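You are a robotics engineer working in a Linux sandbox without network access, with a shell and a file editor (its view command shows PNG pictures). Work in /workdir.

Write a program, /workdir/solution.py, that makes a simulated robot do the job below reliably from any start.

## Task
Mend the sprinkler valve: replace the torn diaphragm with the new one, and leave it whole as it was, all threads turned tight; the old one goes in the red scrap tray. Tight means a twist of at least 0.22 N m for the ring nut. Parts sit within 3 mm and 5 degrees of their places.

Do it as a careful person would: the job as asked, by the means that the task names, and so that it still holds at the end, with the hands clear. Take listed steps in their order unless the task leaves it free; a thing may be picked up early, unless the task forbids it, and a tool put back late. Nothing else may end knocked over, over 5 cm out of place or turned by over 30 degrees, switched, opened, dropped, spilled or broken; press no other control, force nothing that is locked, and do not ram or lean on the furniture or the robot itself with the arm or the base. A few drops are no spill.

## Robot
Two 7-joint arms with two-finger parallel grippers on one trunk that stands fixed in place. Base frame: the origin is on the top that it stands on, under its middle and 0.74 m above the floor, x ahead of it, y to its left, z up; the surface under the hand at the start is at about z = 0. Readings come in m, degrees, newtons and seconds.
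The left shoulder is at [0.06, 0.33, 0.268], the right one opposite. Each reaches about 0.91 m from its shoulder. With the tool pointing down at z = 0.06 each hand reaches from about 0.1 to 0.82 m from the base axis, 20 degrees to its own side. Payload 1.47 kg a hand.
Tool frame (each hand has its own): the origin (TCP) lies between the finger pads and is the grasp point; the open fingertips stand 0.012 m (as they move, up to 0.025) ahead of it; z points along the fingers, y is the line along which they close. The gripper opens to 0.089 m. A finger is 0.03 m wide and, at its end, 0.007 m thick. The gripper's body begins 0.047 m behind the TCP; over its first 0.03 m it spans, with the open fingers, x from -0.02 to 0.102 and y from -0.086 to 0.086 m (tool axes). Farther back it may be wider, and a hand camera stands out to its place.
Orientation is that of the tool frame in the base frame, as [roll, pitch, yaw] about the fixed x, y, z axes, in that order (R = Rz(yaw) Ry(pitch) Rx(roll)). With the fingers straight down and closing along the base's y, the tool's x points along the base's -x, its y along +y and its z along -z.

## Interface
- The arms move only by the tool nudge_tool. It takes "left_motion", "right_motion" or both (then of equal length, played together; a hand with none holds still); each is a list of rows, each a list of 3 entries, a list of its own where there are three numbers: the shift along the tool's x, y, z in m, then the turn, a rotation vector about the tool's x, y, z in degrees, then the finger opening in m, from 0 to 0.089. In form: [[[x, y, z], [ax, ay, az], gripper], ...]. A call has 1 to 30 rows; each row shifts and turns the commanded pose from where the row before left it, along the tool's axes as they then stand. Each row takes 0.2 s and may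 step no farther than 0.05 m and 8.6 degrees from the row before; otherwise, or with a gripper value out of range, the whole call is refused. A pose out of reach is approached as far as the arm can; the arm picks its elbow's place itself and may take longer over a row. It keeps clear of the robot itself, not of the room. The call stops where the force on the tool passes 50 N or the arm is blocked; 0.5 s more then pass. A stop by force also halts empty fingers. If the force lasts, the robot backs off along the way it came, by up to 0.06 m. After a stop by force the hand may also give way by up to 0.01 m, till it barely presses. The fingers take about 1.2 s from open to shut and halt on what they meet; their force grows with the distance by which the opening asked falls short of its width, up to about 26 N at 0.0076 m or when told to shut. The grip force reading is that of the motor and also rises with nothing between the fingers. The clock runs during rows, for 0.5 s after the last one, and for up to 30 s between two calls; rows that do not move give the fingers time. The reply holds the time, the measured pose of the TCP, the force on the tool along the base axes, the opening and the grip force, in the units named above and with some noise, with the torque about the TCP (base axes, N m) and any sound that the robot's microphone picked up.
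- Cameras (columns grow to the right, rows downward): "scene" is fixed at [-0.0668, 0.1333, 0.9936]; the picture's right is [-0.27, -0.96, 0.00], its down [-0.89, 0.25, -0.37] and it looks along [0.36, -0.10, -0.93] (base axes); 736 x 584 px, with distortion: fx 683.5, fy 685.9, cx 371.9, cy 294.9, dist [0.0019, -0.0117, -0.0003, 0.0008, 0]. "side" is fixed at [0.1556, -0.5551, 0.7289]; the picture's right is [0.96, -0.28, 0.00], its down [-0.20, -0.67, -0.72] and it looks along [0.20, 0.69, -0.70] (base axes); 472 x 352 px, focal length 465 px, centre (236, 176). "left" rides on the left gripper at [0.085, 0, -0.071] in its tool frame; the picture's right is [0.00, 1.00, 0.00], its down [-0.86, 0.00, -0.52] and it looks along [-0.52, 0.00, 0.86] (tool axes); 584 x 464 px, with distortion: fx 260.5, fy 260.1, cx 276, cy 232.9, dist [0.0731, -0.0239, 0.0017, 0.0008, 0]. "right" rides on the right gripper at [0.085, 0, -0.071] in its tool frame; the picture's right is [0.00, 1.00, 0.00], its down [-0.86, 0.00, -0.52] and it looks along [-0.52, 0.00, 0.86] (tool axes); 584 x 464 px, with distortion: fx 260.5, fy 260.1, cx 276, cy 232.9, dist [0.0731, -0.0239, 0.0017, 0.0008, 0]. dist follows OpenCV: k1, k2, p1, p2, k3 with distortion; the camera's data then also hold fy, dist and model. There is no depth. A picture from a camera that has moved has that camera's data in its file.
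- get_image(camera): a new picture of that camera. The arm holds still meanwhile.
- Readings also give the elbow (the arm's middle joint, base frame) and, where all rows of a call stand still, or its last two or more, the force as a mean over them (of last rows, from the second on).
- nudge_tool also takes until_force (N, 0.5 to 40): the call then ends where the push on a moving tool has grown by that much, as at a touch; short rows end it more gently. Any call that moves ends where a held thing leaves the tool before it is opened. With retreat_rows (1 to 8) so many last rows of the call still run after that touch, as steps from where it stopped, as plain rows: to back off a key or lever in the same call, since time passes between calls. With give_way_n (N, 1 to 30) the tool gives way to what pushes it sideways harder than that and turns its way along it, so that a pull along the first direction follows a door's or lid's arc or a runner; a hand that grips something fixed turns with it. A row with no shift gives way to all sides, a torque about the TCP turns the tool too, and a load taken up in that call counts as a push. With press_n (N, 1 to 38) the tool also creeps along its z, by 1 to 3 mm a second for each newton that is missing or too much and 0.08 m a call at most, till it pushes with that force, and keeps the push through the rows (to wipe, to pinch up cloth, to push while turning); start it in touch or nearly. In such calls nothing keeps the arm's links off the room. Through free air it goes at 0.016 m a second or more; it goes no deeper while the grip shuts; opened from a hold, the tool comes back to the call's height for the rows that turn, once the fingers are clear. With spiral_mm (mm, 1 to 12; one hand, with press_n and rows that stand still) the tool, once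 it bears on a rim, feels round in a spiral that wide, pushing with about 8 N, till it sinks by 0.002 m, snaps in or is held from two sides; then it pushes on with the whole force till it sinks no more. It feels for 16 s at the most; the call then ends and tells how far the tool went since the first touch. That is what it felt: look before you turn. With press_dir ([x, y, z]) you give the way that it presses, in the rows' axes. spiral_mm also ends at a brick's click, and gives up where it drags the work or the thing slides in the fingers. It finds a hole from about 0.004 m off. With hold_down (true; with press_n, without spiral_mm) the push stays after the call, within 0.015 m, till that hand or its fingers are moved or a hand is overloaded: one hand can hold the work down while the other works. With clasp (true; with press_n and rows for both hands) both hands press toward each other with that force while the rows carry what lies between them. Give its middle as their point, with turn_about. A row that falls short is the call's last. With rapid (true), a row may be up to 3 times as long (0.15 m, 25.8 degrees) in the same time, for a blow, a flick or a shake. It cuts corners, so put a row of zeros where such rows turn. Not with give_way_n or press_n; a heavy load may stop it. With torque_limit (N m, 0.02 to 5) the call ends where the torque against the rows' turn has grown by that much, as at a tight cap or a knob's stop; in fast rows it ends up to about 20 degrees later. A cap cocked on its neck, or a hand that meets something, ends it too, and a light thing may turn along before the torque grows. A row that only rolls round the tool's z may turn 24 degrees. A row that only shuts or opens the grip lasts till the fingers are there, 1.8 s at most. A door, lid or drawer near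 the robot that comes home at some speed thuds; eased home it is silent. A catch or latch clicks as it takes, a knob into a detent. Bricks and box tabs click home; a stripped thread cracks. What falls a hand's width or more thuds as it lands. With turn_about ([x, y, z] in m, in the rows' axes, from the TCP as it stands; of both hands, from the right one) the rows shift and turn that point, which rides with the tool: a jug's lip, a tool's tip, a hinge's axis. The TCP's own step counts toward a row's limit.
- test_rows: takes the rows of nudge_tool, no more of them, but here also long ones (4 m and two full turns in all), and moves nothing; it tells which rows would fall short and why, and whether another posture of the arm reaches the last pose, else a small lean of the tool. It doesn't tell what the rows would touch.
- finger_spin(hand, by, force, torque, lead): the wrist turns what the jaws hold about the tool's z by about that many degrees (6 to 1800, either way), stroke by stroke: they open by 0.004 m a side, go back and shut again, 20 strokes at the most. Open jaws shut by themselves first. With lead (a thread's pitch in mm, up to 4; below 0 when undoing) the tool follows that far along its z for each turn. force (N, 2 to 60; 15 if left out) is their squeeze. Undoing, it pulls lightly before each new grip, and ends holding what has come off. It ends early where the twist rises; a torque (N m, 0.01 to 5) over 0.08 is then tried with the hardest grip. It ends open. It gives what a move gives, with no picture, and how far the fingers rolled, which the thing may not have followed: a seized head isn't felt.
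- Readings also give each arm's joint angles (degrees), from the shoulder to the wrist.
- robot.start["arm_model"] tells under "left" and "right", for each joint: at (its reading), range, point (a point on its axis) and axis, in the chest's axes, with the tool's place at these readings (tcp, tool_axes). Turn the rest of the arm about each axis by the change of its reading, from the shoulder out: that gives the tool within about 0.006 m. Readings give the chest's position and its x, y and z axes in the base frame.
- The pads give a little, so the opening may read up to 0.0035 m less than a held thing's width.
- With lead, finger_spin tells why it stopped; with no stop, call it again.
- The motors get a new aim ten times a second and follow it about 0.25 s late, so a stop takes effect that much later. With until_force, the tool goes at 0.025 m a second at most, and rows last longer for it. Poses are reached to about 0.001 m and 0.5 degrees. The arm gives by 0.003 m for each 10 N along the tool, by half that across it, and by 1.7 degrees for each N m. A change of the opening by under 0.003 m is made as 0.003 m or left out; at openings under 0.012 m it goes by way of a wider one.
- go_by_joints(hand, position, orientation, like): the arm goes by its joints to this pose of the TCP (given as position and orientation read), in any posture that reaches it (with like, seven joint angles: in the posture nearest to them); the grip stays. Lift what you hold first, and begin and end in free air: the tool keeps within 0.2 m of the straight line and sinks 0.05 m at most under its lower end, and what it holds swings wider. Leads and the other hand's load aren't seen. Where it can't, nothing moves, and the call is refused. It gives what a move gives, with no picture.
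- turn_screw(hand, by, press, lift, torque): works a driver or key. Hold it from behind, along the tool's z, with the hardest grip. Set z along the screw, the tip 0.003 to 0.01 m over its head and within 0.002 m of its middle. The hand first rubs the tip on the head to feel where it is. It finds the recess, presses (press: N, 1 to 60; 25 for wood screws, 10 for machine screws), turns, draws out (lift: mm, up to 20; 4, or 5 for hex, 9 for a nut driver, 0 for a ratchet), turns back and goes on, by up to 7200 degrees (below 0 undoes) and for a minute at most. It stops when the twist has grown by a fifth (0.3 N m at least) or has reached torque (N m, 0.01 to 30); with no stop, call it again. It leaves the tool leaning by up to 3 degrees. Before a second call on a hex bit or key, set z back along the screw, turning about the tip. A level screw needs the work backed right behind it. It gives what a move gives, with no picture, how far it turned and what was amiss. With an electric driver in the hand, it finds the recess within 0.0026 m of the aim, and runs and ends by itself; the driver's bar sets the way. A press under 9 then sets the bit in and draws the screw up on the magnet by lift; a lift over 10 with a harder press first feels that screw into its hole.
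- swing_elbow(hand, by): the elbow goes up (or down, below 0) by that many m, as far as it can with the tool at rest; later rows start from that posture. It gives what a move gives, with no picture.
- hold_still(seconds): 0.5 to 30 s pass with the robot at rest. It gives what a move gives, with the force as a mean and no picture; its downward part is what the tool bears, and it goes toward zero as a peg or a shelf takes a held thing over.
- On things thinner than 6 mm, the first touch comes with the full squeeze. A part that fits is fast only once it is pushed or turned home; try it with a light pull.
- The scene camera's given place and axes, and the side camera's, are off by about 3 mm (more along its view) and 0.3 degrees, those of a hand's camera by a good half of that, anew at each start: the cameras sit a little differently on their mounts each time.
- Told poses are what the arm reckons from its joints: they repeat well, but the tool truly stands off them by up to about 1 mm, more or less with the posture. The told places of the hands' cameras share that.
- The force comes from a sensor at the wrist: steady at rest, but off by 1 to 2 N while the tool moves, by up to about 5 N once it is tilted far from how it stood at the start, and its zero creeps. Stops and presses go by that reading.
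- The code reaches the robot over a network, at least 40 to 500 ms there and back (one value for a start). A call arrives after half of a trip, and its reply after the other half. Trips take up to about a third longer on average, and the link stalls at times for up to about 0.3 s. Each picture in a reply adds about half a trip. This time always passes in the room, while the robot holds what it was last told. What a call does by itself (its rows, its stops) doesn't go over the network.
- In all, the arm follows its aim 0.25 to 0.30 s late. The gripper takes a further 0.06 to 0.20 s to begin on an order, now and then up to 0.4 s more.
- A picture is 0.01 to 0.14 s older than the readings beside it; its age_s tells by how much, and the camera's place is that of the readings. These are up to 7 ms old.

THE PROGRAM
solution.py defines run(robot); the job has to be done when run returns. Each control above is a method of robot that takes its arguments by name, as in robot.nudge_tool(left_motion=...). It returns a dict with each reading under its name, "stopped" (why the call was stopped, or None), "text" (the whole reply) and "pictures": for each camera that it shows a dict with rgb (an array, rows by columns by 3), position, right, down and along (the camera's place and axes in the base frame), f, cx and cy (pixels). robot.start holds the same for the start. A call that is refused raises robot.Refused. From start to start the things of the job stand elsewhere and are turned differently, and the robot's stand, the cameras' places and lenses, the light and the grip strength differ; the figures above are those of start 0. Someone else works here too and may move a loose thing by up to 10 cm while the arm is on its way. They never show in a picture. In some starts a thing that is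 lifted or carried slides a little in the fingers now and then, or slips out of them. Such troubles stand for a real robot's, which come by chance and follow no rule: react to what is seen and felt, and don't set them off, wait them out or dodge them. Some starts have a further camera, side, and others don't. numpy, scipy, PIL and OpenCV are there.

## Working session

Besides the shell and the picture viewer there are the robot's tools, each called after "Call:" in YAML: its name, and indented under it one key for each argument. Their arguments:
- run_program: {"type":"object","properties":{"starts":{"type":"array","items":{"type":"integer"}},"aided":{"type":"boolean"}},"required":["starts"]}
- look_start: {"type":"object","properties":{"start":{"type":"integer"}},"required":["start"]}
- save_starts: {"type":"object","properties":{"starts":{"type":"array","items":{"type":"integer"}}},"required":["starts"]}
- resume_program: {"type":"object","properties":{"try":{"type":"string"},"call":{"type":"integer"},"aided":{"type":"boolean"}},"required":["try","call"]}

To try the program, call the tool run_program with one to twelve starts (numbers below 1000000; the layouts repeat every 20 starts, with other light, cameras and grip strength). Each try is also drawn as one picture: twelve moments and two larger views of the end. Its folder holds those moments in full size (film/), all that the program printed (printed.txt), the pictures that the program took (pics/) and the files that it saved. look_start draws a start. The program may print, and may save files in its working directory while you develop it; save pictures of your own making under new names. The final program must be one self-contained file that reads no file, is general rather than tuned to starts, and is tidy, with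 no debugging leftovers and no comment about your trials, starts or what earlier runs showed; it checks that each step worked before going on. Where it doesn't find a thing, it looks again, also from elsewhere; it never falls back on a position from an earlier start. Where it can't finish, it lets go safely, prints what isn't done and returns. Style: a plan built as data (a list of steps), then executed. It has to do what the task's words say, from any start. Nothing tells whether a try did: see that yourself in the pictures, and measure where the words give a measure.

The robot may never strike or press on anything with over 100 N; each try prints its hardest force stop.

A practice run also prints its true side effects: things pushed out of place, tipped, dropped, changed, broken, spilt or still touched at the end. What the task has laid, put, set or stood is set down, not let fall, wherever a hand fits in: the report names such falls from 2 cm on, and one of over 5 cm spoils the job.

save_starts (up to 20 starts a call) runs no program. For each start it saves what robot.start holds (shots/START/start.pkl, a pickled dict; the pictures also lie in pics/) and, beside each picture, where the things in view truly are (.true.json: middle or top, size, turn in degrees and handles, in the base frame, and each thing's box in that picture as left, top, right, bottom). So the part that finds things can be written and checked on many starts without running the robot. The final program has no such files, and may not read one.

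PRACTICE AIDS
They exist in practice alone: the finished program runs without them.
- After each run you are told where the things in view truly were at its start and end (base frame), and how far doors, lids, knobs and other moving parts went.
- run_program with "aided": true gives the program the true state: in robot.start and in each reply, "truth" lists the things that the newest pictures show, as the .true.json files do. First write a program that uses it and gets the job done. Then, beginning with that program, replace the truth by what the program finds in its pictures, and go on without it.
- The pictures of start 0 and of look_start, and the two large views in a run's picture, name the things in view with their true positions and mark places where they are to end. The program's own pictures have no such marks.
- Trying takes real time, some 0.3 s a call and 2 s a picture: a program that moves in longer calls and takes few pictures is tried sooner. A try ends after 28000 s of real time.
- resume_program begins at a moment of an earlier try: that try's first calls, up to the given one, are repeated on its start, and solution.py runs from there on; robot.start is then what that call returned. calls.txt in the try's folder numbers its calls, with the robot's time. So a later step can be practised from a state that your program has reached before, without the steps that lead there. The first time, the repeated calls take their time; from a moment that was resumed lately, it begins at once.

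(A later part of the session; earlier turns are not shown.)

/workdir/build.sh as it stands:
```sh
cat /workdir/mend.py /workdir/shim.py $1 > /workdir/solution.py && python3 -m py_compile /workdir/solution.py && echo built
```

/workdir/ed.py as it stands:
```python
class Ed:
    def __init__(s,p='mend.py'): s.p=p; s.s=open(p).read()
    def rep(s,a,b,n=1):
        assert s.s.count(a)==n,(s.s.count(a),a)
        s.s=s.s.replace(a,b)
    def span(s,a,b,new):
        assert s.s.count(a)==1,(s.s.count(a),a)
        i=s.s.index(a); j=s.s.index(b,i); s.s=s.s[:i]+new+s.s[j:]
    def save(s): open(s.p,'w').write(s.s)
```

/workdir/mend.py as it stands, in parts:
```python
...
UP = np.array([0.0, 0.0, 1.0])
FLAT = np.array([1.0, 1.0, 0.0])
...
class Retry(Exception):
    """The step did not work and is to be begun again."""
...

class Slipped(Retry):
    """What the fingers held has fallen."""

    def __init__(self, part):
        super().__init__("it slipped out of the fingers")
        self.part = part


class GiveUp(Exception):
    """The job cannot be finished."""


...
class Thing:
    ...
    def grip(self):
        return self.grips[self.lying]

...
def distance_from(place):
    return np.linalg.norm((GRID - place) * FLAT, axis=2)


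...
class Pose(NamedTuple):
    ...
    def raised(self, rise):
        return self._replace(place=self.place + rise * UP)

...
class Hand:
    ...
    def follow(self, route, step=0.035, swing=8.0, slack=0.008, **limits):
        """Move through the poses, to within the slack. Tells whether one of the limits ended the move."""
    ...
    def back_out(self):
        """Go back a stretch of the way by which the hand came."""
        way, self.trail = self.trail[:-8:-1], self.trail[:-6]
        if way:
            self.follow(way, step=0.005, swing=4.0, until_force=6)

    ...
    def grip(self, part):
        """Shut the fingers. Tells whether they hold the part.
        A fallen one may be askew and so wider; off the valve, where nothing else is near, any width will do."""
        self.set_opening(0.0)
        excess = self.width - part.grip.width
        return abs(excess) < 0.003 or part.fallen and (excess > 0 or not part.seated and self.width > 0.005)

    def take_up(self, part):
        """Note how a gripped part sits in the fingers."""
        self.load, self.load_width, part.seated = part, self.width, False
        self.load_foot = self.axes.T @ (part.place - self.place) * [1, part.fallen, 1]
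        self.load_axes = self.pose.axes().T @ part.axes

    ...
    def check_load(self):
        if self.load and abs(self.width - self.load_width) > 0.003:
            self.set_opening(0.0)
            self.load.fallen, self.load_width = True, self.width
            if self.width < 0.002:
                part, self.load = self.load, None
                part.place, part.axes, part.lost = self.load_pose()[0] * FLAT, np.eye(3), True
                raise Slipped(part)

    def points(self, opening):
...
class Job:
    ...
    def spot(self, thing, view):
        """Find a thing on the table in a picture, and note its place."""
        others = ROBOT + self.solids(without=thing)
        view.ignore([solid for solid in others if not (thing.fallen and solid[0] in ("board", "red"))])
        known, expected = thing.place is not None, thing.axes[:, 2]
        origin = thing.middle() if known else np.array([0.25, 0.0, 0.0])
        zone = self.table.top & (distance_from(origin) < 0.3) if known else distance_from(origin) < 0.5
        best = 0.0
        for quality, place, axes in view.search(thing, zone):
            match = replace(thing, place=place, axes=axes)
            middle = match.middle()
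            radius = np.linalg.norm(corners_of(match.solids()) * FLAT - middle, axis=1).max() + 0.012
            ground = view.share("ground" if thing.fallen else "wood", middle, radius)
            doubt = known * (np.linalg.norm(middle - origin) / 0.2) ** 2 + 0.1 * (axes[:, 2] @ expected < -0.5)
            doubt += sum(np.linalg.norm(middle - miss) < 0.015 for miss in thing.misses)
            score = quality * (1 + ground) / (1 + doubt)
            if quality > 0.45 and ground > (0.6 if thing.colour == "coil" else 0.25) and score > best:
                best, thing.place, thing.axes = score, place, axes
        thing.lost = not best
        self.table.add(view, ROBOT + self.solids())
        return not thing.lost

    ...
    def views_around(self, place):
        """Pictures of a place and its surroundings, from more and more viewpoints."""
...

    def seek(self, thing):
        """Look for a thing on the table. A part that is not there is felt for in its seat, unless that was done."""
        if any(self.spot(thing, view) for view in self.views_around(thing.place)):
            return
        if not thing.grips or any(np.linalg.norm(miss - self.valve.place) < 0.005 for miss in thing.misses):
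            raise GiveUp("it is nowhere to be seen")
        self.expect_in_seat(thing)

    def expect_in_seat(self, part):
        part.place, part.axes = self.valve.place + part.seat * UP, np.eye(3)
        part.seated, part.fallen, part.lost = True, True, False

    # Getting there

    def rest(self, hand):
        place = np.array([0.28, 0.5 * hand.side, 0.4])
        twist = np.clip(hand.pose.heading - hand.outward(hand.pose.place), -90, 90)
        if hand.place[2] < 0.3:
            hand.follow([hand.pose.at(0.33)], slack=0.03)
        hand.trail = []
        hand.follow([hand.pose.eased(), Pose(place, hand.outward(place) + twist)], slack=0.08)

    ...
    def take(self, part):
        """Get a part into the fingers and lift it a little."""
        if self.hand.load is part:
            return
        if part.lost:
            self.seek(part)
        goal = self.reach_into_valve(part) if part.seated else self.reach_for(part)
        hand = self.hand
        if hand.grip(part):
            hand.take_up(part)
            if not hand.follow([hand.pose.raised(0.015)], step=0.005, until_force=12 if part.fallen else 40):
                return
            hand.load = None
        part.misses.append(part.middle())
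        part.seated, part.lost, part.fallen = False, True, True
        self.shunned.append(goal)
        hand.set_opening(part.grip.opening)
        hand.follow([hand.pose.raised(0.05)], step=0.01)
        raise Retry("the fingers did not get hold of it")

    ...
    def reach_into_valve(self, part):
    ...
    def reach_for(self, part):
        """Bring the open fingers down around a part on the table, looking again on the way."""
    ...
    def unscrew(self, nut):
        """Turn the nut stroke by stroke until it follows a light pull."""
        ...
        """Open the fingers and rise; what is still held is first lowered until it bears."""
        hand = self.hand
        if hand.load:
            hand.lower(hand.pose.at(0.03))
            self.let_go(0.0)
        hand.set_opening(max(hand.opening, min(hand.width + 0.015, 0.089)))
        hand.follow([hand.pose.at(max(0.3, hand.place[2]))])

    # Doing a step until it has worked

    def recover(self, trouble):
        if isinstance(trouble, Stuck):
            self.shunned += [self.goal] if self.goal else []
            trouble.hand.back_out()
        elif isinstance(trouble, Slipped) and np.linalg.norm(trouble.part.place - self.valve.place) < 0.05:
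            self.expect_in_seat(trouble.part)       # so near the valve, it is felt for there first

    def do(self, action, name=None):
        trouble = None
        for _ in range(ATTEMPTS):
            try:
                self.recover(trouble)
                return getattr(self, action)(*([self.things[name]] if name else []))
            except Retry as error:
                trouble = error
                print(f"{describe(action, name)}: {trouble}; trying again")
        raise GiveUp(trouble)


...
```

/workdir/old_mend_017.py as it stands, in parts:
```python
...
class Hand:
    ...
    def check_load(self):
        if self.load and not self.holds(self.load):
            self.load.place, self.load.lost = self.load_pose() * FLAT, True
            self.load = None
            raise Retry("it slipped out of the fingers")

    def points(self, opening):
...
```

```bash
cd /workdir; for s in 110 105; do echo == $s; sed -n "/STEP ('set_aside', 'ring nut')/,\$p" runs/035_start$s/trace.txt | cut -c1-250 | head -60; done; echo == 116;  sed -n "/STEP ('set_aside', 'bonnet')/,/STEP ('set_aside', 'spring')/p" runs/035_start116/trace.txt | cut -c1-250 | head -70
```

```text
== 110
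STEP ('set_aside', 'ring nut') call 50 t 125.3
      #52 t127 r 1r  p[0.2299, 0.1698, 0.1241] w0.0669 F[0.2, -0.4, -0.2] Tz0.00 j4,7 [112, -104]  
      #53 t129 r 5r  p[0.2666, 0.17, 0.1811] w0.0669 F[0.2, -0.7, 0.0] Tz0.00 j4,7 [104, -110]  
      #54 t131 r 1r  p[0.2663, 0.1697, 0.1812] w0.0000 F[0.2, -0.4, 0.0] Tz-0.01 j4,7 [104, -110]  
DROP ('set_aside', 'ring nut') at [0.2663, 0.1697, 0.1812]
      #55 t132 r 1r  p[0.2663, 0.1697, 0.1812] w0.0080 F[0.3, -0.5, 0.1] Tz0.00 j4,7 [104, -110]  
      #56 t133 r 1r  p[0.2663, 0.1697, 0.1812] w0.0080 F[0.3, -0.4, 0.1] Tz0.00 j4,7 [104, -110]  
      #57 t135 r 1r  p[0.2663, 0.1697, 0.1812] w0.0000 F[0.2, -0.5, 0.1] Tz0.00 j4,7 [104, -110]  
DROP ('set_aside', 'ring nut') at [0.2663, 0.1697, 0.1812]
set aside ring nut: it slipped out of the fingers; trying again
      #59 t139 r 8r  p[0.23, 0.1696, 0.1382] w0.0752 F[0.4, -0.2, 0.0] Tz0.00 j4,7 [111, -105]  
    approach ('right', [0.2299, 0.17, 0.1063], 183, 112, 0.0)
      #60 t141 r 9r {'until_force': 5} p[0.2303, 0.17, 0.1063] w0.0752 F[0.3, -0.4, 0.0] Tz0.00 j4,7 [112, -104]  
      #61 t144 r 1r  p[0.2304, 0.1699, 0.1068] w0.0587 F[0.3, -0.4, 0.3] Tz0.00 j4,7 [112, -104]  
      #62 t145 r 3r {'until_force': 12} p[0.2305, 0.1699, 0.1067] w0.0587 F[0.3, 0.1, 0.1] Tz0.00 j4,7 [112, -104] stopped in row 3 (right hand): the force on the tool changed by as much as  
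      #63 t146 r 1r  p[0.2304, 0.1697, 0.1067] w0.0749 F[0.2, -0.4, 0.1] Tz0.00 j4,7 [113, -104]  
      #64 t148 r 6r  p[0.2295, 0.1704, 0.1573] w0.0749 F[0.3, -0.3, 0.0] Tz-0.01 j4,7 [110, -105]  
set aside ring nut: the fingers did not get hold of it; trying again
      #66 t151 r 8r  p[0.2303, 0.1702, 0.2402] w0.0887 F[0.2, -0.4, 0.0] Tz-0.01 j4,7 [102, -108]  
    approach ('right', [0.2299, 0.17, 0.24], 183, 112, 0.0)
      #67 pic right [('iaphragm', [0.089, -0.048, 0.014], 0), ('e bonnet', [0.23, 0.17, 0.107], 0), ('ring nut', [0.23, 0.17, 0.089], 0), ('rap tray', [0.202, -0.103, 0.013], 0)]
    search grey [('0.54', [0.257, 0.159, 0.029], [0.5, -0.9, 0.0]), ('0.52', [0.259, 0.161, 0.029], [0.6, -0.8, 0.0]), ('0.48', [0.258, 0.181, 0.029], [0.5, 0.9, 0.0])]
    spot ('ring nut', True, [0.2571, 0.1587, 0.029])
    approach None
      #68 t154 r 3r  p[0.2301, 0.1697, 0.3299] w0.0887 F[0.0, -0.4, -0.2] Tz-0.01 j4,7 [88, -108]  
      #69 t159 r 21r  p[0.2806, -0.5008, 0.4003] w0.0887 F[0.1, -0.5, -0.3] Tz-0.01 j4,7 [120, -71]  
    approach None
      #70 t160 l 2r  p[0.2801, 0.5001, 0.3999] w0.0887 F[-0.2, -0.1, 0.0] Tz0.00 j4,7 [120, 92]  
set aside ring nut: no hand can get at it; trying again
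      #72 t168 r 30r  p[0.2595, 0.0551, 0.0894] w0.0887 F[0.2, -0.6, -0.4] Tz0.00 j4,7 [135, 13]  
      #73 t170 r 11r  p[0.2557, 0.1586, 0.2399] w0.0887 F[0.2, -0.4, -0.1] Tz-0.01 j4,7 [102, 20]  
    approach ('right', [0.2571, 0.1587, 0.24], 52, -16, 0.0)
      #74 pic right [('iaphragm', [0.089, -0.048, 0.014], 0), ('e bonnet', [0.23, 0.17, 0.107], 0), ('ring nut', [0.23, 0.17, 0.089], 0), ('rap tray', [0.202, -0.103, 0.013], 0)]
    search grey [('0.63', [0.195, 0.158, 0.029], [-0.9, 0.4, 0.0]), ('0.60', [0.197, 0.16, 0.029], [-0.9, 0.4, 0.0]), ('0.51', [0.193, 0.188, 0.029], [0.5, -0.9, 0.0])]
    spot ('ring nut', True, [0.1948, 0.1576, 0.029])
      #75 test right hand would fall short: row 12, 13, 14, 15, 16, 17, 18, 19, 20, 21, 22 (row 12: the arm would meet the other arm; short by 0.006 m and 9.0 degrees; no clear posture 
      #76 test right hand would fall short: row 12, 13, 14, 15, 16, 17, 18, 19, 20, 21, 22 (row 12: the arm would meet the other arm; short by 0.004 m and 6.0 degrees; no clear posture 
      #77 test right hand would fall short: row 15, 16, 17, 18 (row 15: the arm would meet the other arm; short by 0.016 m and 0.0 degrees; no clear posture reaches the last pose from h
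      #78 test right hand would fall short: row 9, 10, 11, 12, 13, 14, 15, 16 (row 9: the arm would meet the other arm; short by 0.008 m and 11.0 degrees; another posture of the arm rea
      #79 test right hand would fall short: row 9, 10, 11, 12, 13, 14, 15, 16, 17 (row 9: the arm would meet the other arm; short by 0.005 m and 7.0 degrees; another posture of the arm 
      #80 test right hand would fall short: row 13, 14, 15, 16, 17, 18, 19 (row 13: the arm would meet the other arm; short by 0.004 m and 4.0 degrees; another posture of the arm reache
    approach None
      #81 t175 r 3r  p[0.2556, 0.1583, 0.3301] w0.0887 F[0.2, -0.4, -0.5] Tz-0.01 j4,7 [89, 19]  
      #82 t180 r 20r  p[0.28, -0.5011, 0.4006] w0.0887 F[0.2, -0.3, -0.2] Tz0.00 j4,7 [120, 35]  
      #83 test left hand would fall short: row 20 (row 20: joint 2, 4 at its end (1 is at the shoulder); short by 0.061 m and 0.0 degrees; another posture of the arm reaches the last po
      #84 test left hand would fall short: row 22 (row 22: joint 2, 4 at its end (1 is at the shoulder); short by 0.061 m and 0.0 degrees; another posture of the arm reaches the last po
      #85 test left hand would fall short: row 13, 14, 15, 16, 17, 18, 19 (row 13: joint 2, 4 at its end (1 is at the shoulder); short by 0.004 m and 8.0 degrees; another posture of the
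      #86 test left hand would fall short: row 19, 20 (row 19: joint 2, 4 at its end (1 is at the shoulder); short by 0.005 m and 2.0 degrees; another posture of the arm reaches the las
      #87 test left hand would fall short: row 18, 19, 20 (row 18: joint 2, 4 at its end (1 is at the shoulder); short by 0.004 m and 2.0 degrees; another posture of the arm reaches the
      #88 test left hand would fall short: row 13, 14, 15, 16, 17, 18, 19, 20 (row 13: joint 4 at its end (1 is at the shoulder); short by 0.007 m and 12.0 degrees; another posture of t
    approach None
      #89 t183 l 2r  p[0.2802, 0.5, 0.3998] w0.0887 F[-0.3, 0.0, 0.1] Tz0.00 j4,7 [120, 92]  
set aside ring nut: no hand can get at it; trying again
      #91 t190 r 30r  p[0.2117, 0.0186, 0.0903] w0.0887 F[0.1, -0.5, 0.0] Tz0.00 j4,7 [146, 118]  
      #92 t193 r 11r  p[0.1937, 0.1567, 0.2408] w0.0887 F[0.0, -0.6, -0.2] Tz0.00 j4,7 [107, 130]  
    approach ('right', [0.1948, 0.1576, 0.24], -53, -128, 0.0)
      #93 pic right [('iaphragm', [0.089, -0.048, 0.014], 0), ('e bonnet', [0.23, 0.17, 0.107], 0), ('ring nut', [0.23, 0.17, 0.089], 0), ('rap tray', [0.202, -0.103, 0.013], 0)]
    search grey [('0.57', [0.241, 0.199, 0.029], [1.0, 0.3, 0.0]), ('0.56', [0.241, 0.2, 0.029], [1.0, 0.2, 0.0]), ('0.55', [0.215, 0.194, 0.029], [-0.9, 0.3, 0.0])]
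    spot ('ring nut', True, [0.2149, 0.1938, 0.029])
    approach None
== 105
STEP ('set_aside', 'ring nut') call 49 t 129.5
      #51 t131 l 1r  p[0.3794, 0.1202, 0.123] w0.0666 F[-0.2, 0.0, -0.2] Tz-0.01 j4,7 [144, 108]  
      #52 t135 l 8r  p[0.3155, 0.0853, 0.1282] w0.0666 F[-0.1, 0.3, 0.1] Tz0.00 j4,7 [149, 104]  
      #53 t138 l 1r  p[0.3159, 0.0849, 0.1281] w0.0000 F[-0.2, 0.0, 0.0] Tz0.00 j4,7 [149, 104]  
DROP ('set_aside', 'ring nut') at [0.3159, 0.0849, 0.1281]
      #54 t139 l 1r  p[0.3151, 0.0857, 0.1282] w0.0082 F[-0.1, 0.0, 0.1] Tz-0.01 j4,7 [149, 104]  
      #55 t140 l 1r  p[0.3151, 0.0857, 0.1281] w0.0082 F[-0.2, 0.0, 0.2] Tz-0.01 j4,7 [149, 104]  
      #56 t142 l 1r  p[0.3151, 0.0857, 0.1281] w0.0000 F[-0.1, 0.0, 0.0] Tz-0.02 j4,7 [149, 104]  
DROP ('set_aside', 'ring nut') at [0.3151, 0.0857, 0.1281]
set aside ring nut: it slipped out of the fingers; trying again
      #58 t145 l 9r  p[0.3153, 0.0856, 0.2391] w0.0884 F[-0.2, -0.3, 0.0] Tz-0.01 j4,7 [137, 101]  
    approach ('left', [0.3151, 0.0857, 0.24], 67, 111, 0.0)
      #59 pic left [('iaphragm', [0.184, -0.094, 0.014], 0), ('e bonnet', [0.38, 0.12, 0.107], 0), ('ring nut', [0.38, 0.12, 0.089], 0), ('rap tray', [0.4, -0.074, 0.013], 0)]
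    search grey [('0.57', [0.4, 0.113, 0.029], [1.0, 0.1, 0.0]), ('0.49', [0.413, 0.136, 0.029], [-0.6, -0.8, 0.0]), ('0.49', [0.413, 0.136, 0.029], [-0.6, -0.8, 0.0])]
    spot ('ring nut', True, [0.4, 0.1125, 0.029])
    approach None
      #60 t148 l 3r  p[0.3147, 0.0857, 0.3296] w0.0884 F[-0.2, 0.0, 0.1] Tz-0.01 j4,7 [124, 101]  
      #61 t152 l 14r  p[0.2789, 0.5, 0.4] w0.0884 F[-0.6, 0.1, 0.2] Tz0.00 j4,7 [120, 102]  
    approach None
      #62 t154 r 2r  p[0.2802, -0.5002, 0.4001] w0.0887 F[-0.1, 0.4, 0.0] Tz0.00 j4,7 [120, -74]  
set aside ring nut: no hand can get at it; trying again
      #64 t161 l 30r  p[0.3994, 0.1119, 0.2397] w0.0884 F[-0.2, 0.1, -0.1] Tz-0.01 j4,7 [128, 128]  
    approach ('left', [0.4, 0.1125, 0.24], 98, 130, 0.0)
      #65 pic left [('iaphragm', [0.184, -0.094, 0.014], 0), ('e bonnet', [0.38, 0.12, 0.107], 0), ('ring nut', [0.38, 0.12, 0.089], 0), ('rap tray', [0.4, -0.074, 0.013], 0)]
    search grey [('0.63', [0.391, 0.098, 0.029], [0.9, -0.3, 0.0]), ('0.62', [0.391, 0.096, 0.029], [0.9, -0.3, 0.0]), ('0.58', [0.366, 0.096, 0.029], [-0.9, -0.4, 0.0])]
    spot ('ring nut', True, [0.3908, 0.0962, 0.029])
    approach None
      #66 t164 l 3r  p[0.3995, 0.1123, 0.3294] w0.0884 F[-0.2, 0.2, -0.4] Tz-0.01 j4,7 [116, 127]  
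      #67 t169 l 13r  p[0.2806, 0.4994, 0.4008] w0.0884 F[-0.1, 0.1, -0.1] Tz-0.01 j4,7 [120, 108]  
    approach None
      #68 t170 r 2r  p[0.2802, -0.5003, 0.4001] w0.0887 F[-0.4, 0.5, -0.3] Tz0.00 j4,7 [120, -74]  
set aside ring nut: no hand can get at it; trying again
      #70 t178 l 30r  p[0.3913, 0.0962, 0.2398] w0.0884 F[-0.1, 0.0, -0.2] Tz-0.01 j4,7 [128, 133]  
      #71 t180 l 1r  p[0.3913, 0.0962, 0.2398] w0.0884 F[-0.1, 0.0, -0.3] Tz-0.01 j4,7 [128, 133]  
    approach ('left', [0.3908, 0.0962, 0.24], 98, 133, 0.0)
      #72 pic left [('iaphragm', [0.184, -0.094, 0.014], 0), ('e bonnet', [0.38, 0.12, 0.107], 0), ('ring nut', [0.38, 0.12, 0.089], 0), ('rap tray', [0.4, -0.074, 0.013], 0)]
    search grey [('0.65', [0.393, 0.102, 0.029], [0.9, -0.4, 0.0]), ('0.62', [0.367, 0.099, 0.029], [-0.9, -0.3, 0.0]), ('0.62', [0.365, 0.108, 0.029], [-1.0, -0.1, 0.0])]
    spot ('ring nut', True, [0.3673, 0.099, 0.029])
    approach None
      #73 t183 l 3r  p[0.3913, 0.0967, 0.3302] w0.0884 F[-0.3, 0.0, -0.2] Tz-0.01 j4,7 [115, 132]  
      #74 t187 l 14r  p[0.2793, 0.5001, 0.4002] w0.0884 F[-0.3, -0.1, -0.1] Tz0.00 j4,7 [119, 116]  
    approach None
      #75 t188 r 2r  p[0.2802, -0.5002, 0.4001] w0.0887 F[-0.6, 0.3, 0.0] Tz0.00 j4,7 [120, -74]  
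set aside ring nut: no hand can get at it; trying again
      #77 t196 l 30r  p[0.3681, 0.0997, 0.2404] w0.0884 F[-0.2, 0.1, -0.1] Tz-0.02 j4,7 [132, 138]  
    approach ('left', [0.3673, 0.099, 0.24], 98, 135, 0.0)
      #78 pic left [('iaphragm', [0.184, -0.094, 0.014], 0), ('e bonnet', [0.38, 0.12, 0.107], 0), ('ring nut', [0.38, 0.12, 0.089], 0), ('rap tray', [0.4, -0.074, 0.013], 0)]
    search grey [('0.63', [0.399, 0.108, 0.029], [1.0, 0.0, 0.0]), ('0.62', [0.398, 0.104, 0.029], [1.0, -0.1, 0.0]), ('0.54', [0.419, 0.116, 0.029], [-0.9, -0.4, 0.0])]
    spot ('ring nut', True, [0.3986, 0.1081, 0.029])
    approach None
      #79 t199 l 3r  p[0.3678, 0.0994, 0.3297] w0.0884 F[-0.4, 0.1, -0.1] Tz-0.02 j4,7 [119, 139]  
      #80 t202 l 13r  p[0.2792, 0.5001, 0.3997] w0.0884 F[0.2, 0.0, -0.1] Tz-0.01 j4,7 [118, 127]  
    approach None
      #81 t204 r 2r  p[0.2798, -0.4997, 0.3999] w0.0887 F[0.1, 0.2, -0.5] Tz0.00 j4,7 [120, -74]  
set aside ring nut: no hand can get at it; trying again
      #83 t212 l 30r  p[0.399, 0.1079, 0.2406] w0.0884 F[-0.2, -0.1, -0.1] Tz-0.01 j4,7 [128, 143]  
    approach ('left', [0.3986, 0.1081, 0.24], 98, 131, 0.0)
      #84 pic left [('iaphragm', [0.184, -0.094, 0.014], 0), ('e bonnet', [0.38, 0.12, 0.107], 0), ('ring nut', [0.38, 0.12, 0.089], 0), ('rap tray', [0.4, -0.074, 0.013], 0)]
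    search grey [('0.63', [0.366, 0.098, 0.029], [-0.9, -0.4, 0.0]), ('0.62', [0.391, 0.096, 0.029], [0.9, -0.3, 0.0]), ('0.62', [0.391, 0.096, 0.029], [0.9, -0.3, 0.0])]
    spot ('ring nut', True, [0.3906, 0.0956, 0.029])
== 116
STEP ('set_aside', 'bonnet') call 55 t 125.5
      #57 t130 l 16r  p[0.3307, 0.12, 0.1792] w0.0419 F[-0.5, 0.3, -0.1] Tz0.01 j4,7 [146, 102]  
    approach ('left', [0.3301, 0.1201, 0.138], 73, 111, 0.0)
      #58 t133 l 12r {'until_force': 5} p[0.3303, 0.12, 0.1385] w0.0419 F[-0.2, 0.1, 0.2] Tz0.01 j4,7 [150, 103]  
      #59 t134 l 1r  p[0.3303, 0.1201, 0.1384] w0.0238 F[0.3, -0.1, 0.4] Tz0.01 j4,7 [150, 103]  
      #60 t135 l 4r {'until_force': 40} p[0.3307, 0.1204, 0.1533] w0.0238 F[-0.2, 0.6, -0.9] Tz0.00 j4,7 [149, 103]  
      #62 t137 l 1r  p[0.3307, 0.1204, 0.1531] w0.0317 F[-0.3, 0.2, -0.1] Tz0.00 j4,7 [149, 103]  
      #63 t139 l 6r  p[0.2577, 0.1201, 0.1331] w0.0317 F[0.0, 0.1, 0.4] Tz0.00 j4,7 [160, 94]  
      #64 t140 l 1r  p[0.2578, 0.12, 0.1331] w0.0000 F[-0.2, 0.0, 0.0] Tz0.00 j4,7 [160, 94]  
DROP ('set_aside', 'bonnet') at [0.2578, 0.12, 0.1331]
      #65 t141 l 1r  p[0.2578, 0.12, 0.133] w0.0079 F[-0.3, 0.1, 0.1] Tz0.00 j4,7 [160, 94]  
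      #66 t142 l 1r  p[0.2578, 0.12, 0.133] w0.0079 F[-0.3, 0.1, 0.2] Tz0.00 j4,7 [160, 94]  
      #67 t143 l 1r  p[0.2578, 0.12, 0.133] w0.0000 F[0.0, 0.2, 0.2] Tz0.00 j4,7 [160, 94]  
DROP ('set_aside', 'bonnet') at [0.2578, 0.12, 0.133]
set aside bonnet: it slipped out of the fingers; trying again
      #69 t146 l 9r  p[0.2583, 0.1201, 0.2395] w0.0888 F[0.0, 0.1, 0.0] Tz0.00 j4,7 [147, 95]  
    approach ('left', [0.2582, 0.1202, 0.24], 61, 107, 0.0)
      #70 pic left [('iaphragm', [0.128, -0.024, 0.014], 0), ('e bonnet', [0.33, 0.12, 0.107], 0), ('ring nut', [0.351, 0.348, 0.01], 0), ('rap tray', [0.279, -0.174, 0.013], 0)]
    search green []
    spot ('bonnet', False, [0.2582, 0.1202, 0.0])
      #72 t152 l 30r  p[0.2582, 0.12, 0.2199] w0.0888 F[0.4, -0.4, -0.1] Tz0.01 j4,7 [150, -101]  
      #73 t154 l 5r  p[0.2589, 0.1199, 0.2399] w0.0888 F[0.1, 0.3, 0.1] Tz0.00 j4,7 [147, -118]  
    approach ('left', [0.2582, 0.1202, 0.24], -179, -133, 0.0)
      #74 pic left [('iaphragm', [0.128, -0.024, 0.014], 0), ('e bonnet', [0.33, 0.12, 0.107], 0), ('ring nut', [0.351, 0.348, 0.01], 0), ('rap tray', [0.279, -0.174, 0.013], 0)]
    search green [('0.39', [0.405, 0.116, 0.0], [0.0, 0.0, 1.0]), ('0.23', [0.39, 0.117, 0.025], [1.0, 0.2, -0.2]), ('0.17', [0.404, 0.071, 0.025], [0.5, 0.8, -0.2])]
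    spot ('bonnet', False, [0.2582, 0.1202, 0.0])
      #76 t159 l 20r  p[0.258, 0.1205, 0.2401] w0.0888 F[0.2, 0.0, -0.1] Tz0.00 j4,7 [148, -12]  
    approach ('left', [0.2582, 0.1202, 0.24], -59, -13, 0.0)
      #77 pic left [('iaphragm', [0.128, -0.024, 0.014], 0), ('e bonnet', [0.33, 0.12, 0.107], 0), ('ring nut', [0.351, 0.348, 0.01], 0), ('rap tray', [0.279, -0.174, 0.013], 0)]
    search green []
    spot ('bonnet', False, [0.2582, 0.1202, 0.0])
      #79 t162 l 14r  p[0.3779, 0.1201, 0.3601] w0.0888 F[0.2, 0.4, -0.1] Tz0.00 j4,7 [114, -24]  
    approach ('left', [0.3782, 0.1202, 0.36], -59, -26, 0.0)
      #80 pic left [('iaphragm', [0.128, -0.024, 0.014], 0), ('e bonnet', [0.33, 0.12, 0.107], 0), ('ring nut', [0.351, 0.348, 0.01], 0)]
    search green []
    spot ('bonnet', False, [0.2582, 0.1202, 0.0])
      #82 t169 l 30r  p[0.2035, 0.2204, 0.3422] w0.0888 F[-0.2, 0.2, 0.1] Tz0.00 j4,7 [141, 81]  
      #83 t171 l 4r  p[0.1979, 0.2239, 0.3595] w0.0888 F[-0.3, 0.0, 0.1] Tz0.00 j4,7 [138, 84]  
    approach ('left', [0.1982, 0.2242, 0.36], 61, 98, 0.0)
      #84 pic left [('iaphragm', [0.128, -0.024, 0.014], 0), ('e bonnet', [0.33, 0.12, 0.107], 0), ('ring nut', [0.351, 0.348, 0.01], 0)]
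    search green [('0.58', [0.352, 0.097, 0.025], [0.4, -0.9, -0.2]), ('0.55', [0.326, 0.069, 0.025], [0.9, -0.4, -0.2]), ('0.55', [0.341, 0.09, 0.025], [0.6, -0.8, -0.2])]
    spot ('bonnet', True, [0.3516, 0.0967, 0.0249])
    approach None
      #85 t174 l 10r  p[0.2799, 0.5004, 0.4006] w0.0888 F[-0.1, -0.3, 0.3] Tz0.01 j4,7 [120, 103]  
    approach None
      #86 t175 r 2r  p[0.2794, -0.5002, 0.4003] w0.0888 F[0.2, 0.0, 0.1] Tz0.00 j4,7 [120, -72]  
set aside bonnet: no hand can get at it; trying again
      #88 t182 l 30r  p[0.3504, 0.0965, 0.2403] w0.0888 F[0.1, 0.4, -0.1] Tz0.01 j4,7 [134, 132]  
    approach ('left', [0.3516, 0.0967, 0.24], 98, 136, 0.0)
      #89 pic left [('iaphragm', [0.128, -0.024, 0.014], 0), ('e bonnet', [0.33, 0.12, 0.107], 0), ('ring nut', [0.351, 0.348, 0.01], 0), ('rap tray', [0.279, -0.174, 0.013], 0)]
    search green []
    spot ('bonnet', False, [0.3516, 0.0967, 0.0249])
      #91 t189 l 30r  p[0.3506, 0.0957, 0.2202] w0.0888 F[-0.3, 0.1, -0.3] Tz0.00 j4,7 [137, -81]  
      #92 t190 l 5r  p[0.35, 0.096, 0.2404] w0.0888 F[0.0, 0.1, 0.0] Tz0.00 j4,7 [134, -100]  
    approach ('left', [0.3516, 0.0967, 0.24], -142, -104, 0.0)
      #93 pic left [('iaphragm', [0.128, -0.024, 0.014], 0), ('e bonnet', [0.33, 0.12, 0.107], 0), ('ring nut', [0.351, 0.348, 0.01], 0), ('rap tray', [0.279, -0.174, 0.013], 0)]
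    search green []
    spot ('bonnet', False, [0.3516, 0.0967, 0.0249])
      #95 t195 l 20r  p[0.3503, 0.0959, 0.2402] w0.0888 F[-0.3, -0.1, 0.2] Tz0.01 j4,7 [134, 16]  
    approach ('left', [0.3516, 0.0967, 0.24], -22, 16, 0.0)
      #96 pic left [('iaphragm', [0.128, -0.024, 0.014], 0), ('e bonnet', [0.33, 0.12, 0.107], 0), ('ring nut', [0.351, 0.348, 0.01], 0), ('rap tray', [0.279, -0.174, 0.013], 0)]
    search green []
    spot ('bonnet', False, [0.3516, 0.0967, 0.0249])
      #98 t199 l 14r  p[0.4706, 0.0968, 0.3598] w0.0888 F[-0.1, 0.3, 0.2] Tz0.00 j4,7 [96, 7]  
    approach ('left', [0.4716, 0.0967, 0.36], -22, 7, 0.0)
      #99 pic left [('iaphragm', [0.128, -0.024, 0.014], 0), ('e bonnet', [0.33, 0.12, 0.107], 0), ('ring nut', [0.351, 0.348, 0.01], 0)]
    search green []
    spot ('bonnet', False, [0.3516, 0.0967, 0.0249])
      #101 t206 l 30r  p[0.3026, 0.1928, 0.325] w0.0888 F[0.1, 0.4, 0.1] Tz0.00 j4,7 [135, 114]  
      #102 t207 l 4r  p[0.2904, 0.2002, 0.3599] w0.0888 F[-0.2, 0.2, 0.0] Tz0.01 j4,7 [130, 121]  
```

```bash
cd /workdir; cat > e31.py <<'EOF'
from ed import Ed
e = Ed()
e.span('''    def seek(self, thing):
''', '''    # Getting there
''', '''    def seek(self, thing):
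        """Look for a thing on the table. What fell near the valve is first expected in its seat, and felt for."""
        fall, *misses = [np.linalg.norm((place - self.valve.place) * FLAT) for place in (thing.place, *thing.misses)]
        if thing.fallen and fall < 0.1 and min(misses, default=1.0) > 0.005:
            thing.place, thing.axes = self.valve.place + thing.seat * UP, np.eye(3)
            thing.seated, thing.lost = True, False
        elif not any(self.spot(thing, view) for view in self.views_around(thing.place)):
            raise GiveUp("it is nowhere to be seen")

''')
e.span('''class Slipped(Retry):
''', '''class GiveUp(Exception):
''', '')
e.rep('''                raise Slipped(part)
''', '''                raise Retry("it slipped out of the fingers")
''')
e.span('''    # Doing a step until it has worked
''', '''    def do(self, action, name=None):
''', '''    # Doing a step until it has worked

''')
e.rep('''                self.recover(trouble)
''', '''                if isinstance(trouble, Stuck):
                    self.shunned += [self.goal] if self.goal else []
                    trouble.hand.back_out()
''')
e.rep('''        goal = self.reach_into_valve(part) if part.seated else self.reach_for(part)
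        hand = self.hand
        if hand.grip(part):
            hand.take_up(part)
            if not hand.follow([hand.pose.raised(0.015)], step=0.005, until_force=12 if part.fallen else 40):
                return
            hand.load = None
''', '''        seated = part.seated
        goal = self.reach_into_valve(part) if seated else self.reach_for(part)
        hand = self.hand
        if hand.grip(part):
            hand.take_up(part)
            if not hand.follow([hand.pose.raised(0.015)], step=0.005, until_force=12 if part.fallen else 40):
                return
            hand.load = None
            if seated and part is self.nut:     # it has caught on its thread
                part.seated = True
                self.unscrew(part)
                return
''')
e.rep("(distance_from(origin) < 0.3) if known", "(distance_from(origin) < 0.35) if known")
e.save()
EOF
python3 e31.py; grep -n "Slipped\|recover" mend.py shim.py inject*.py; awk 'length>120' mend.py; sh build.sh inject3.py
```

```text
inject.py:3:# ---- practice only: let parts go in mid-carry to exercise the recovery code
built
```

Call:
run_program:
  starts: [110,105,116,103]
  aided: true

```text
start 110: the program ran to its end; ended at 557 s after 255 calls; force stops 0; side effects: none; picture: runs/036_start110/film.png
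truly, at the start (base frame, m): new diaphragm middle [0.089, -0.048, 0.014], turned 15.0 degrees; valve bonnet middle [0.23, 0.17, 0.107], turned -90.0 degrees; ring nut middle [0.23, 0.17, 0.082], turned -90.0 degrees; red scrap tray top [0.202, -0.103, 0.004], turned 90.0 degrees; leaflet middle [0.453, 0.2, 0.133], turned -76.0 degrees; red scrap tray middle [0.202, -0.103, 0.013], turned 90.0 degrees
truly, at the end (base frame, m): new diaphragm middle [0.23, 0.17, 0.084], turned 17.0 degrees; valve bonnet middle [0.23, 0.17, 0.107], turned -91.0 degrees; ring nut middle [0.23, 0.17, 0.082], turned -75.0 degrees; torn diaphragm middle [0.2, -0.104, 0.018], turned -88.0 degrees; red scrap tray top [0.202, -0.103, 0.004], turned 90.0 degrees; leaflet middle [0.453, 0.2, 0.133], turned -76.0 degrees; red scrap tray middle [0.202, -0.103, 0.013], turned 90.0 degrees
DROP ('set_aside', 'ring nut') at [0.2664, 0.1694, 0.1821]
DROP ('set_aside', 'ring nut') at [0.2663, 0.1694, 0.182]
set aside ring nut: it slipped out of the fingers; trying again
DROP ('set_aside', 'spring') at [0.1932, 0.1696, 0.1385]
DROP ('set_aside', 'spring') at [0.1932, 0.1696, 0.1384]
set aside spring: it slipped out of the fingers; trying again
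DROP ('scrap', 'torn diaphragm') at [0.1576, 0.1697, 0.0933]
DROP ('scrap', 'torn diaphragm') at [0.1569, 0.1695, 0.0932]
scrap torn diaphragm: it slipped out of the fingers; trying again
insert new diaphragm: it is not between the fingers; trying again
insert new diaphragm: it has to be taken anew, straight and by the main hand; trying again
The valve is mended and tight, and the torn diaphragm is in the scrap tray.

start 105: the program ran to its end; ended at 491 s after 214 calls; force stops 0; side effects: none; picture: runs/036_start105/film.png
truly, at the start (base frame, m): new diaphragm middle [0.184, -0.094, 0.014], turned 170.0 degrees; valve bonnet middle [0.38, 0.12, 0.107], turned -90.0 degrees; ring nut middle [0.38, 0.12, 0.082], turned -90.0 degrees; red scrap tray top [0.4, -0.074, 0.004], turned 8.0 degrees; red scrap tray middle [0.4, -0.074, 0.013], turned 8.0 degrees; leaflet middle [0.604, 0.171, 0.133], turned -85.0 degrees
truly, at the end (base frame, m): new diaphragm middle [0.38, 0.12, 0.084], turned 170.0 degrees; valve bonnet middle [0.38, 0.12, 0.107], turned -90.0 degrees; ring nut middle [0.38, 0.12, 0.082], turned -19.0 degrees; torn diaphragm middle [0.401, -0.074, 0.018], turned -90.0 degrees; red scrap tray top [0.4, -0.074, 0.004], turned 8.0 degrees; leaflet middle [0.604, 0.171, 0.133], turned -85.0 degrees; red scrap tray middle [0.4, -0.074, 0.013], turned 8.0 degrees
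DROP ('set_aside', 'ring nut') at [0.3154, 0.0851, 0.1289]
DROP ('set_aside', 'ring nut') at [0.3154, 0.0851, 0.1288]
set aside ring nut: it slipped out of the fingers; trying again
DROP ('set_aside', 'spring') at [0.3438, 0.1202, 0.1399]
DROP ('set_aside', 'spring') at [0.3438, 0.1202, 0.1399]
set aside spring: it slipped out of the fingers; trying again
insert new diaphragm: it is not where it was; trying again
The valve is mended and tight, and the torn diaphragm is in the scrap tray.

start 116: the program ran to its end; ended at 416 s after 206 calls; force stops 0; side effects: none; picture: runs/036_start116/film.png
truly, at the start (base frame, m): new diaphragm middle [0.128, -0.024, 0.014], turned 162.0 degrees; valve bonnet middle [0.33, 0.12, 0.107], turned -90.0 degrees; ring nut middle [0.33, 0.12, 0.082], turned -90.0 degrees; red scrap tray top [0.279, -0.174, 0.004], turned 150.0 degrees; leaflet middle [0.575, 0.032, 0.133], turned -93.0 degrees; red scrap tray middle [0.279, -0.174, 0.013], turned 150.0 degrees
truly, at the end (base frame, m): valve bonnet middle [0.33, 0.12, 0.107], turned -92.0 degrees; ring nut middle [0.33, 0.12, 0.082], turned 82.0 degrees; torn diaphragm middle [0.278, -0.176, 0.018], turned -90.0 degrees; red scrap tray top [0.279, -0.174, 0.004], turned 150.0 degrees; leaflet middle [0.575, 0.032, 0.133], turned -93.0 degrees; red scrap tray middle [0.279, -0.174, 0.013], turned 150.0 degrees
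DROP ('set_aside', 'bonnet') at [0.2571, 0.12, 0.1322]
DROP ('set_aside', 'bonnet') at [0.2571, 0.12, 0.1321]
set aside bonnet: it slipped out of the fingers; trying again
DROP ('set_aside', 'spring') at [0.367, 0.1205, 0.1401]
DROP ('set_aside', 'spring') at [0.367, 0.1205, 0.1401]
set aside spring: it slipped out of the fingers; trying again
The valve is mended and tight, and the torn diaphragm is in the scrap tray.

start 103: the program ran to its end; ended at 505 s after 302 calls; force stops 0; side effects: none; picture: runs/036_start103/film.png
truly, at the start (base frame, m): new diaphragm middle [0.126, -0.197, 0.014], turned 17.0 degrees; valve bonnet middle [0.23, 0.12, 0.107], turned -90.0 degrees; ring nut middle [0.23, 0.12, 0.082], turned -90.0 degrees; red scrap tray top [0.127, 0.087, 0.004], turned -96.0 degrees; leaflet middle [0.464, 0.17, 0.133], turned -94.0 degrees
truly, at the end (base frame, m): new diaphragm middle [0.23, 0.12, 0.084], turned 13.0 degrees; valve bonnet middle [0.23, 0.12, 0.107], turned -89.0 degrees; ring nut middle [0.23, 0.12, 0.082], turned 75.0 degrees; torn diaphragm middle [0.127, 0.086, 0.018], turned -95.0 degrees; red scrap tray top [0.127, 0.087, 0.004], turned -96.0 degrees; red scrap tray middle [0.127, 0.087, 0.013], turned -96.0 degrees; leaflet middle [0.464, 0.17, 0.133], turned -94.0 degrees
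DROP ('set_aside', 'bonnet') at [0.2615, 0.0524, 0.148]
DROP ('set_aside', 'bonnet') at [0.2615, 0.0524, 0.1479]
set aside bonnet: it slipped out of the fingers; trying again
DROP ('set_aside', 'spring') at [0.2663, 0.1201, 0.1402]
DROP ('set_aside', 'spring') at [0.2663, 0.1201, 0.1401]
set aside spring: it slipped out of the fingers; trying again
DROP ('scrap', 'torn diaphragm') at [0.1603, 0.1054, 0.0989]
DROP ('scrap', 'torn diaphragm') at [0.1603, 0.1054, 0.0989]
scrap torn diaphragm: it slipped out of the fingers; trying again
insert new diaphragm: it is not where it was; trying again
insert new diaphragm: the arm did not get where it was sent; trying again
insert new diaphragm: the arm did not get where it was sent; trying again
insert new diaphragm: it has to be taken anew, straight and by the main hand; trying again
The valve is mended and tight, and the torn diaphragm is in the scrap tray.
```

```bash
cd /workdir; grep -h "centre_on_valve ('" runs/03[56]_*/trace.txt; sed -n "/STEP ('insert', 'new diaphragm')/,/STEP ('insert', 'spring')/p" runs/036_start103/trace.txt | cut -c1-230 | grep -v ' test ' | head -70; sh build.sh
```

```text
    centre_on_valve ('left', [0.38, 0.1204, 0.0], 'cam', [0.8, -0.1, 0.0], [-146.0, 78.0])
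    centre_on_valve ('right', [0.2299, 0.17, 0.0], 'cam', [1.5, 0.5, 0.0], [-41.0, 183.0])
    centre_on_valve ('right', [0.2298, 0.2205, 0.0], 'cam', [2.3, 0.2, 0.0], [-52.0, 98.0])
    centre_on_valve ('left', [0.3301, 0.1201, 0.0], 'cam', [2.8, 0.4, 0.0], [-151.0, 73.0])
    centre_on_valve ('left', [0.2297, 0.12, 0.0], 'cam', [0.5, -0.2, 0.0], [-162.0, 62.0])
    centre_on_valve ('left', [0.38, 0.1203, 0.0], 'cam', [1.0, -0.2, 0.0], [-146.0, 78.0])
    centre_on_valve ('right', [0.2299, 0.1698, 0.0], 'cam', [1.7, 0.6, 0.0], [-41.0, 183.0])
    centre_on_valve ('left', [0.3301, 0.1202, 0.0], 'cam', [2.8, 0.5, 0.0], [-151.0, 73.0])
STEP ('insert', 'new diaphragm') call 127 t 256.0
      #186 t273 l 16r  p[0.1314, -0.1817, 0.0921] w0.0260 F[0.3, 0.3, 0.0] Tz0.00 j4,7 [126, 106]  
    approach ('left', [0.1303, -0.1815, 0.0374], 39, 121, 20)
      #187 pic left [('iaphragm', [0.126, -0.197, 0.014], 0), ('e bonnet', [0.341, -0.117, 0.032], 0), ('ring nut', [0.229, -0.112, 0.01], 0), ('rap tray', [0.127, 0.087, 0.013], 0)]
    search blue [('0.91', [0.126, -0.197, 0.0], [0.0, 0.0, 1.0])]
    spot ('new diaphragm', True, [0.1263, -0.1972, 0.0])
insert new diaphragm: it is not where it was; trying again
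      #192 t276 l 10r  p[0.128, -0.1951, 0.0888] w0.0260 F[0.2, 0.2, 0.1] Tz0.01 j4,7 [114, 117]  
    approach ('left', [0.1263, -0.1972, 0.0389], 24, 106, 0)
      #193 pic left [('iaphragm', [0.126, -0.197, 0.014], 0), ('e bonnet', [0.341, -0.117, 0.032], 0), ('ring nut', [0.229, -0.112, 0.01], 0), ('rap tray', [0.127, 0.087, 0.013], 0)]
    search blue [('0.91', [0.126, -0.197, 0.0], [0.0, 0.0, 1.0])]
    spot ('new diaphragm', True, [0.1263, -0.1975, 0.0])
      #194 t280 l 14r {'until_force': 5} p[0.1253, -0.1958, 0.0401] w0.0260 F[0.0, 0.1, 0.1] Tz0.01 j4,7 [115, 119]  
      #195 pic left [('iaphragm', [0.126, -0.197, 0.014], 0), ('e bonnet', [0.341, -0.117, 0.032], 0), ('ring nut', [0.229, -0.112, 0.01], 0), ('rap tray', [0.127, 0.087, 0.013], 0)]
    fit Q0.70 [0.1262, -0.1974, 0.0] shift [-0.1, 0.1, 0.0]
      #198 t282 l 1r  p[0.1253, -0.1957, 0.0401] w0.0085 F[0.1, 0.1, 0.0] Tz0.01 j4,7 [115, 119]  
      #199 t283 l 3r {'until_force': 40} p[0.1253, -0.1957, 0.0401] w0.0085 F[0.0, 0.1, 0.1] Tz0.01 j4,7 [115, 119]  
insert new diaphragm: the arm did not get where it was sent; trying again
      #200 t284 l 20r {'until_force': 6} p[0.1253, -0.1957, 0.0402] w0.0085 F[0.1, 0.1, 0.1] Tz0.01 j4,7 [115, 119]  
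insert new diaphragm: the arm did not get where it was sent; trying again
      #201 t291 l 30r {'until_force': 6} p[0.1317, -0.1031, 0.0884] w0.0085 F[-0.1, 0.3, -0.2] Tz0.01 j4,7 [140, 96]  
      #202 t294 l 12r {'until_force': 6} p[0.1305, -0.0515, 0.0869] w0.0085 F[0.1, 0.3, -0.2] Tz0.01 j4,7 [148, 88]  
      #204 t297 l 8r  p[0.1084, -0.1133, 0.07] w0.0085 F[-0.1, 0.0, -0.1] Tz0.01 j4,7 [136, 101]  
    approach ('left', [0.1083, -0.1141, 0.043], 24, 107, 10.476190476190476)
      #205 t300 l 26r {'until_force': 4} p[0.1083, -0.1136, 0.0415] w0.0085 F[0.1, 0.4, -0.2] Tz0.01 j4,7 [137, 105] stopped in row 13 (left hand): the force on the tool changed by as much as  
    lower ('gap -1.5', 'xy err', [-0.0, 0.5], 'foot', [2.6, 0.0, 40.0])
      #206 t301 l 1r  p[0.1082, -0.1137, 0.0415] w0.0265 F[-0.1, 0.4, -0.1] Tz0.01 j4,7 [137, 105]  
      #207 t303 l 3r  p[0.1094, -0.1132, 0.0874] w0.0265 F[-0.2, 0.2, -0.1] Tz0.01 j4,7 [136, 99]  
      #208 pic left [('iaphragm', [0.104, -0.116, 0.014], 0), ('e bonnet', [0.341, -0.117, 0.032], 0), ('ring nut', [0.229, -0.112, 0.01], 0), ('rap tray', [0.127, 0.087, 0.013], 0)]
    search blue [('0.95', [0.104, -0.116, 0.0], [0.0, -0.0, 1.0])]
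    spot ('new diaphragm', True, [0.104, -0.116, 0.0])
insert new diaphragm: it has to be taken anew, straight and by the main hand; trying again
      #210 t306 l 7r  p[0.1054, -0.1158, 0.089] w0.0265 F[-0.1, 0.2, -0.2] Tz0.02 j4,7 [132, 116]  
    approach ('left', [0.104, -0.116, 0.0389], 24, 108, 0)
      #211 pic left [('iaphragm', [0.104, -0.116, 0.014], 0), ('e bonnet', [0.341, -0.117, 0.032], 0), ('ring nut', [0.229, -0.112, 0.01], 0), ('rap tray', [0.127, 0.087, 0.013], 0)]
    search blue [('0.95', [0.104, -0.116, 0.0], [0.0, -0.0, 1.0])]
    spot ('new diaphragm', True, [0.1038, -0.1161, 0.0])
      #212 t310 l 14r {'until_force': 5} p[0.104, -0.116, 0.0398] w0.0265 F[0.3, 0.2, 0.1] Tz0.01 j4,7 [132, 124]  
      #213 pic left [('iaphragm', [0.104, -0.116, 0.014], 0), ('e bonnet', [0.341, -0.117, 0.032], 0), ('ring nut', [0.229, -0.112, 0.01], 0), ('rap tray', [0.127, 0.087, 0.013], 0)]
    fit Q0.69 [0.1037, -0.116, 0.0] shift [-0.1, 0.1, 0.0]
      #215 t312 l 6r {'torque_limit': 1.0} p[0.1034, -0.1157, 0.0401] w0.0265 F[-0.2, -0.1, 0.1] Tz0.01 j4,7 [131, 45]  
      #216 t314 l 1r  p[0.1039, -0.1158, 0.0394] w0.0085 F[0.0, 0.0, 0.0] Tz0.01 j4,7 [131, 45]  
      #217 t315 l 1r  p[0.1039, -0.1158, 0.0394] w0.0260 F[0.0, 0.0, -0.1] Tz0.01 j4,7 [131, 45]  
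      #218 t317 l 6r {'torque_limit': 1.0} p[0.1035, -0.1158, 0.0386] w0.0260 F[-0.1, 0.3, 0.0] Tz0.01 j4,7 [133, 125]  
      #219 t319 l 1r  p[0.1033, -0.1158, 0.0386] w0.0085 F[-0.1, 0.2, -0.1] Tz0.02 j4,7 [133, 125]  
      #220 t320 l 3r {'until_force': 40} p[0.1033, -0.1162, 0.0541] w0.0085 F[0.1, 0.1, -0.2] Tz0.01 j4,7 [132, 123]  
      #222 t325 l 19r  p[0.23, 0.1199, 0.1404] w0.0085 F[-0.1, -0.2, -0.1] Tz0.01 j4,7 [162, 62]  
    approach ('left', [0.2292, 0.1198, 0.1088], 24, 75, 0.0)
      #223 t328 l 17r {'until_force': 4} p[0.2296, 0.1194, 0.1085] w0.0085 F[-0.3, 0.3, 0.7] Tz0.01 j4,7 [165, 62] stopped in row 15 (left hand): the force on the tool changed by as much as  
    lower ('gap -0.3', 'xy err', [0.4, -0.4], 'foot', [0.6, 0.0, 38.6])
      #224 t330 l 1r  p[0.2295, 0.1194, 0.1084] w0.0265 F[0.0, 0.1, 0.1] Tz0.01 j4,7 [165, 61]  
      #225 t331 l 4r  p[0.2291, 0.1202, 0.1537] w0.0265 F[-0.1, 0.2, -0.1] Tz0.01 j4,7 [161, 61]  
STEP ('insert', 'spring') call 225 t 331.2
built
```

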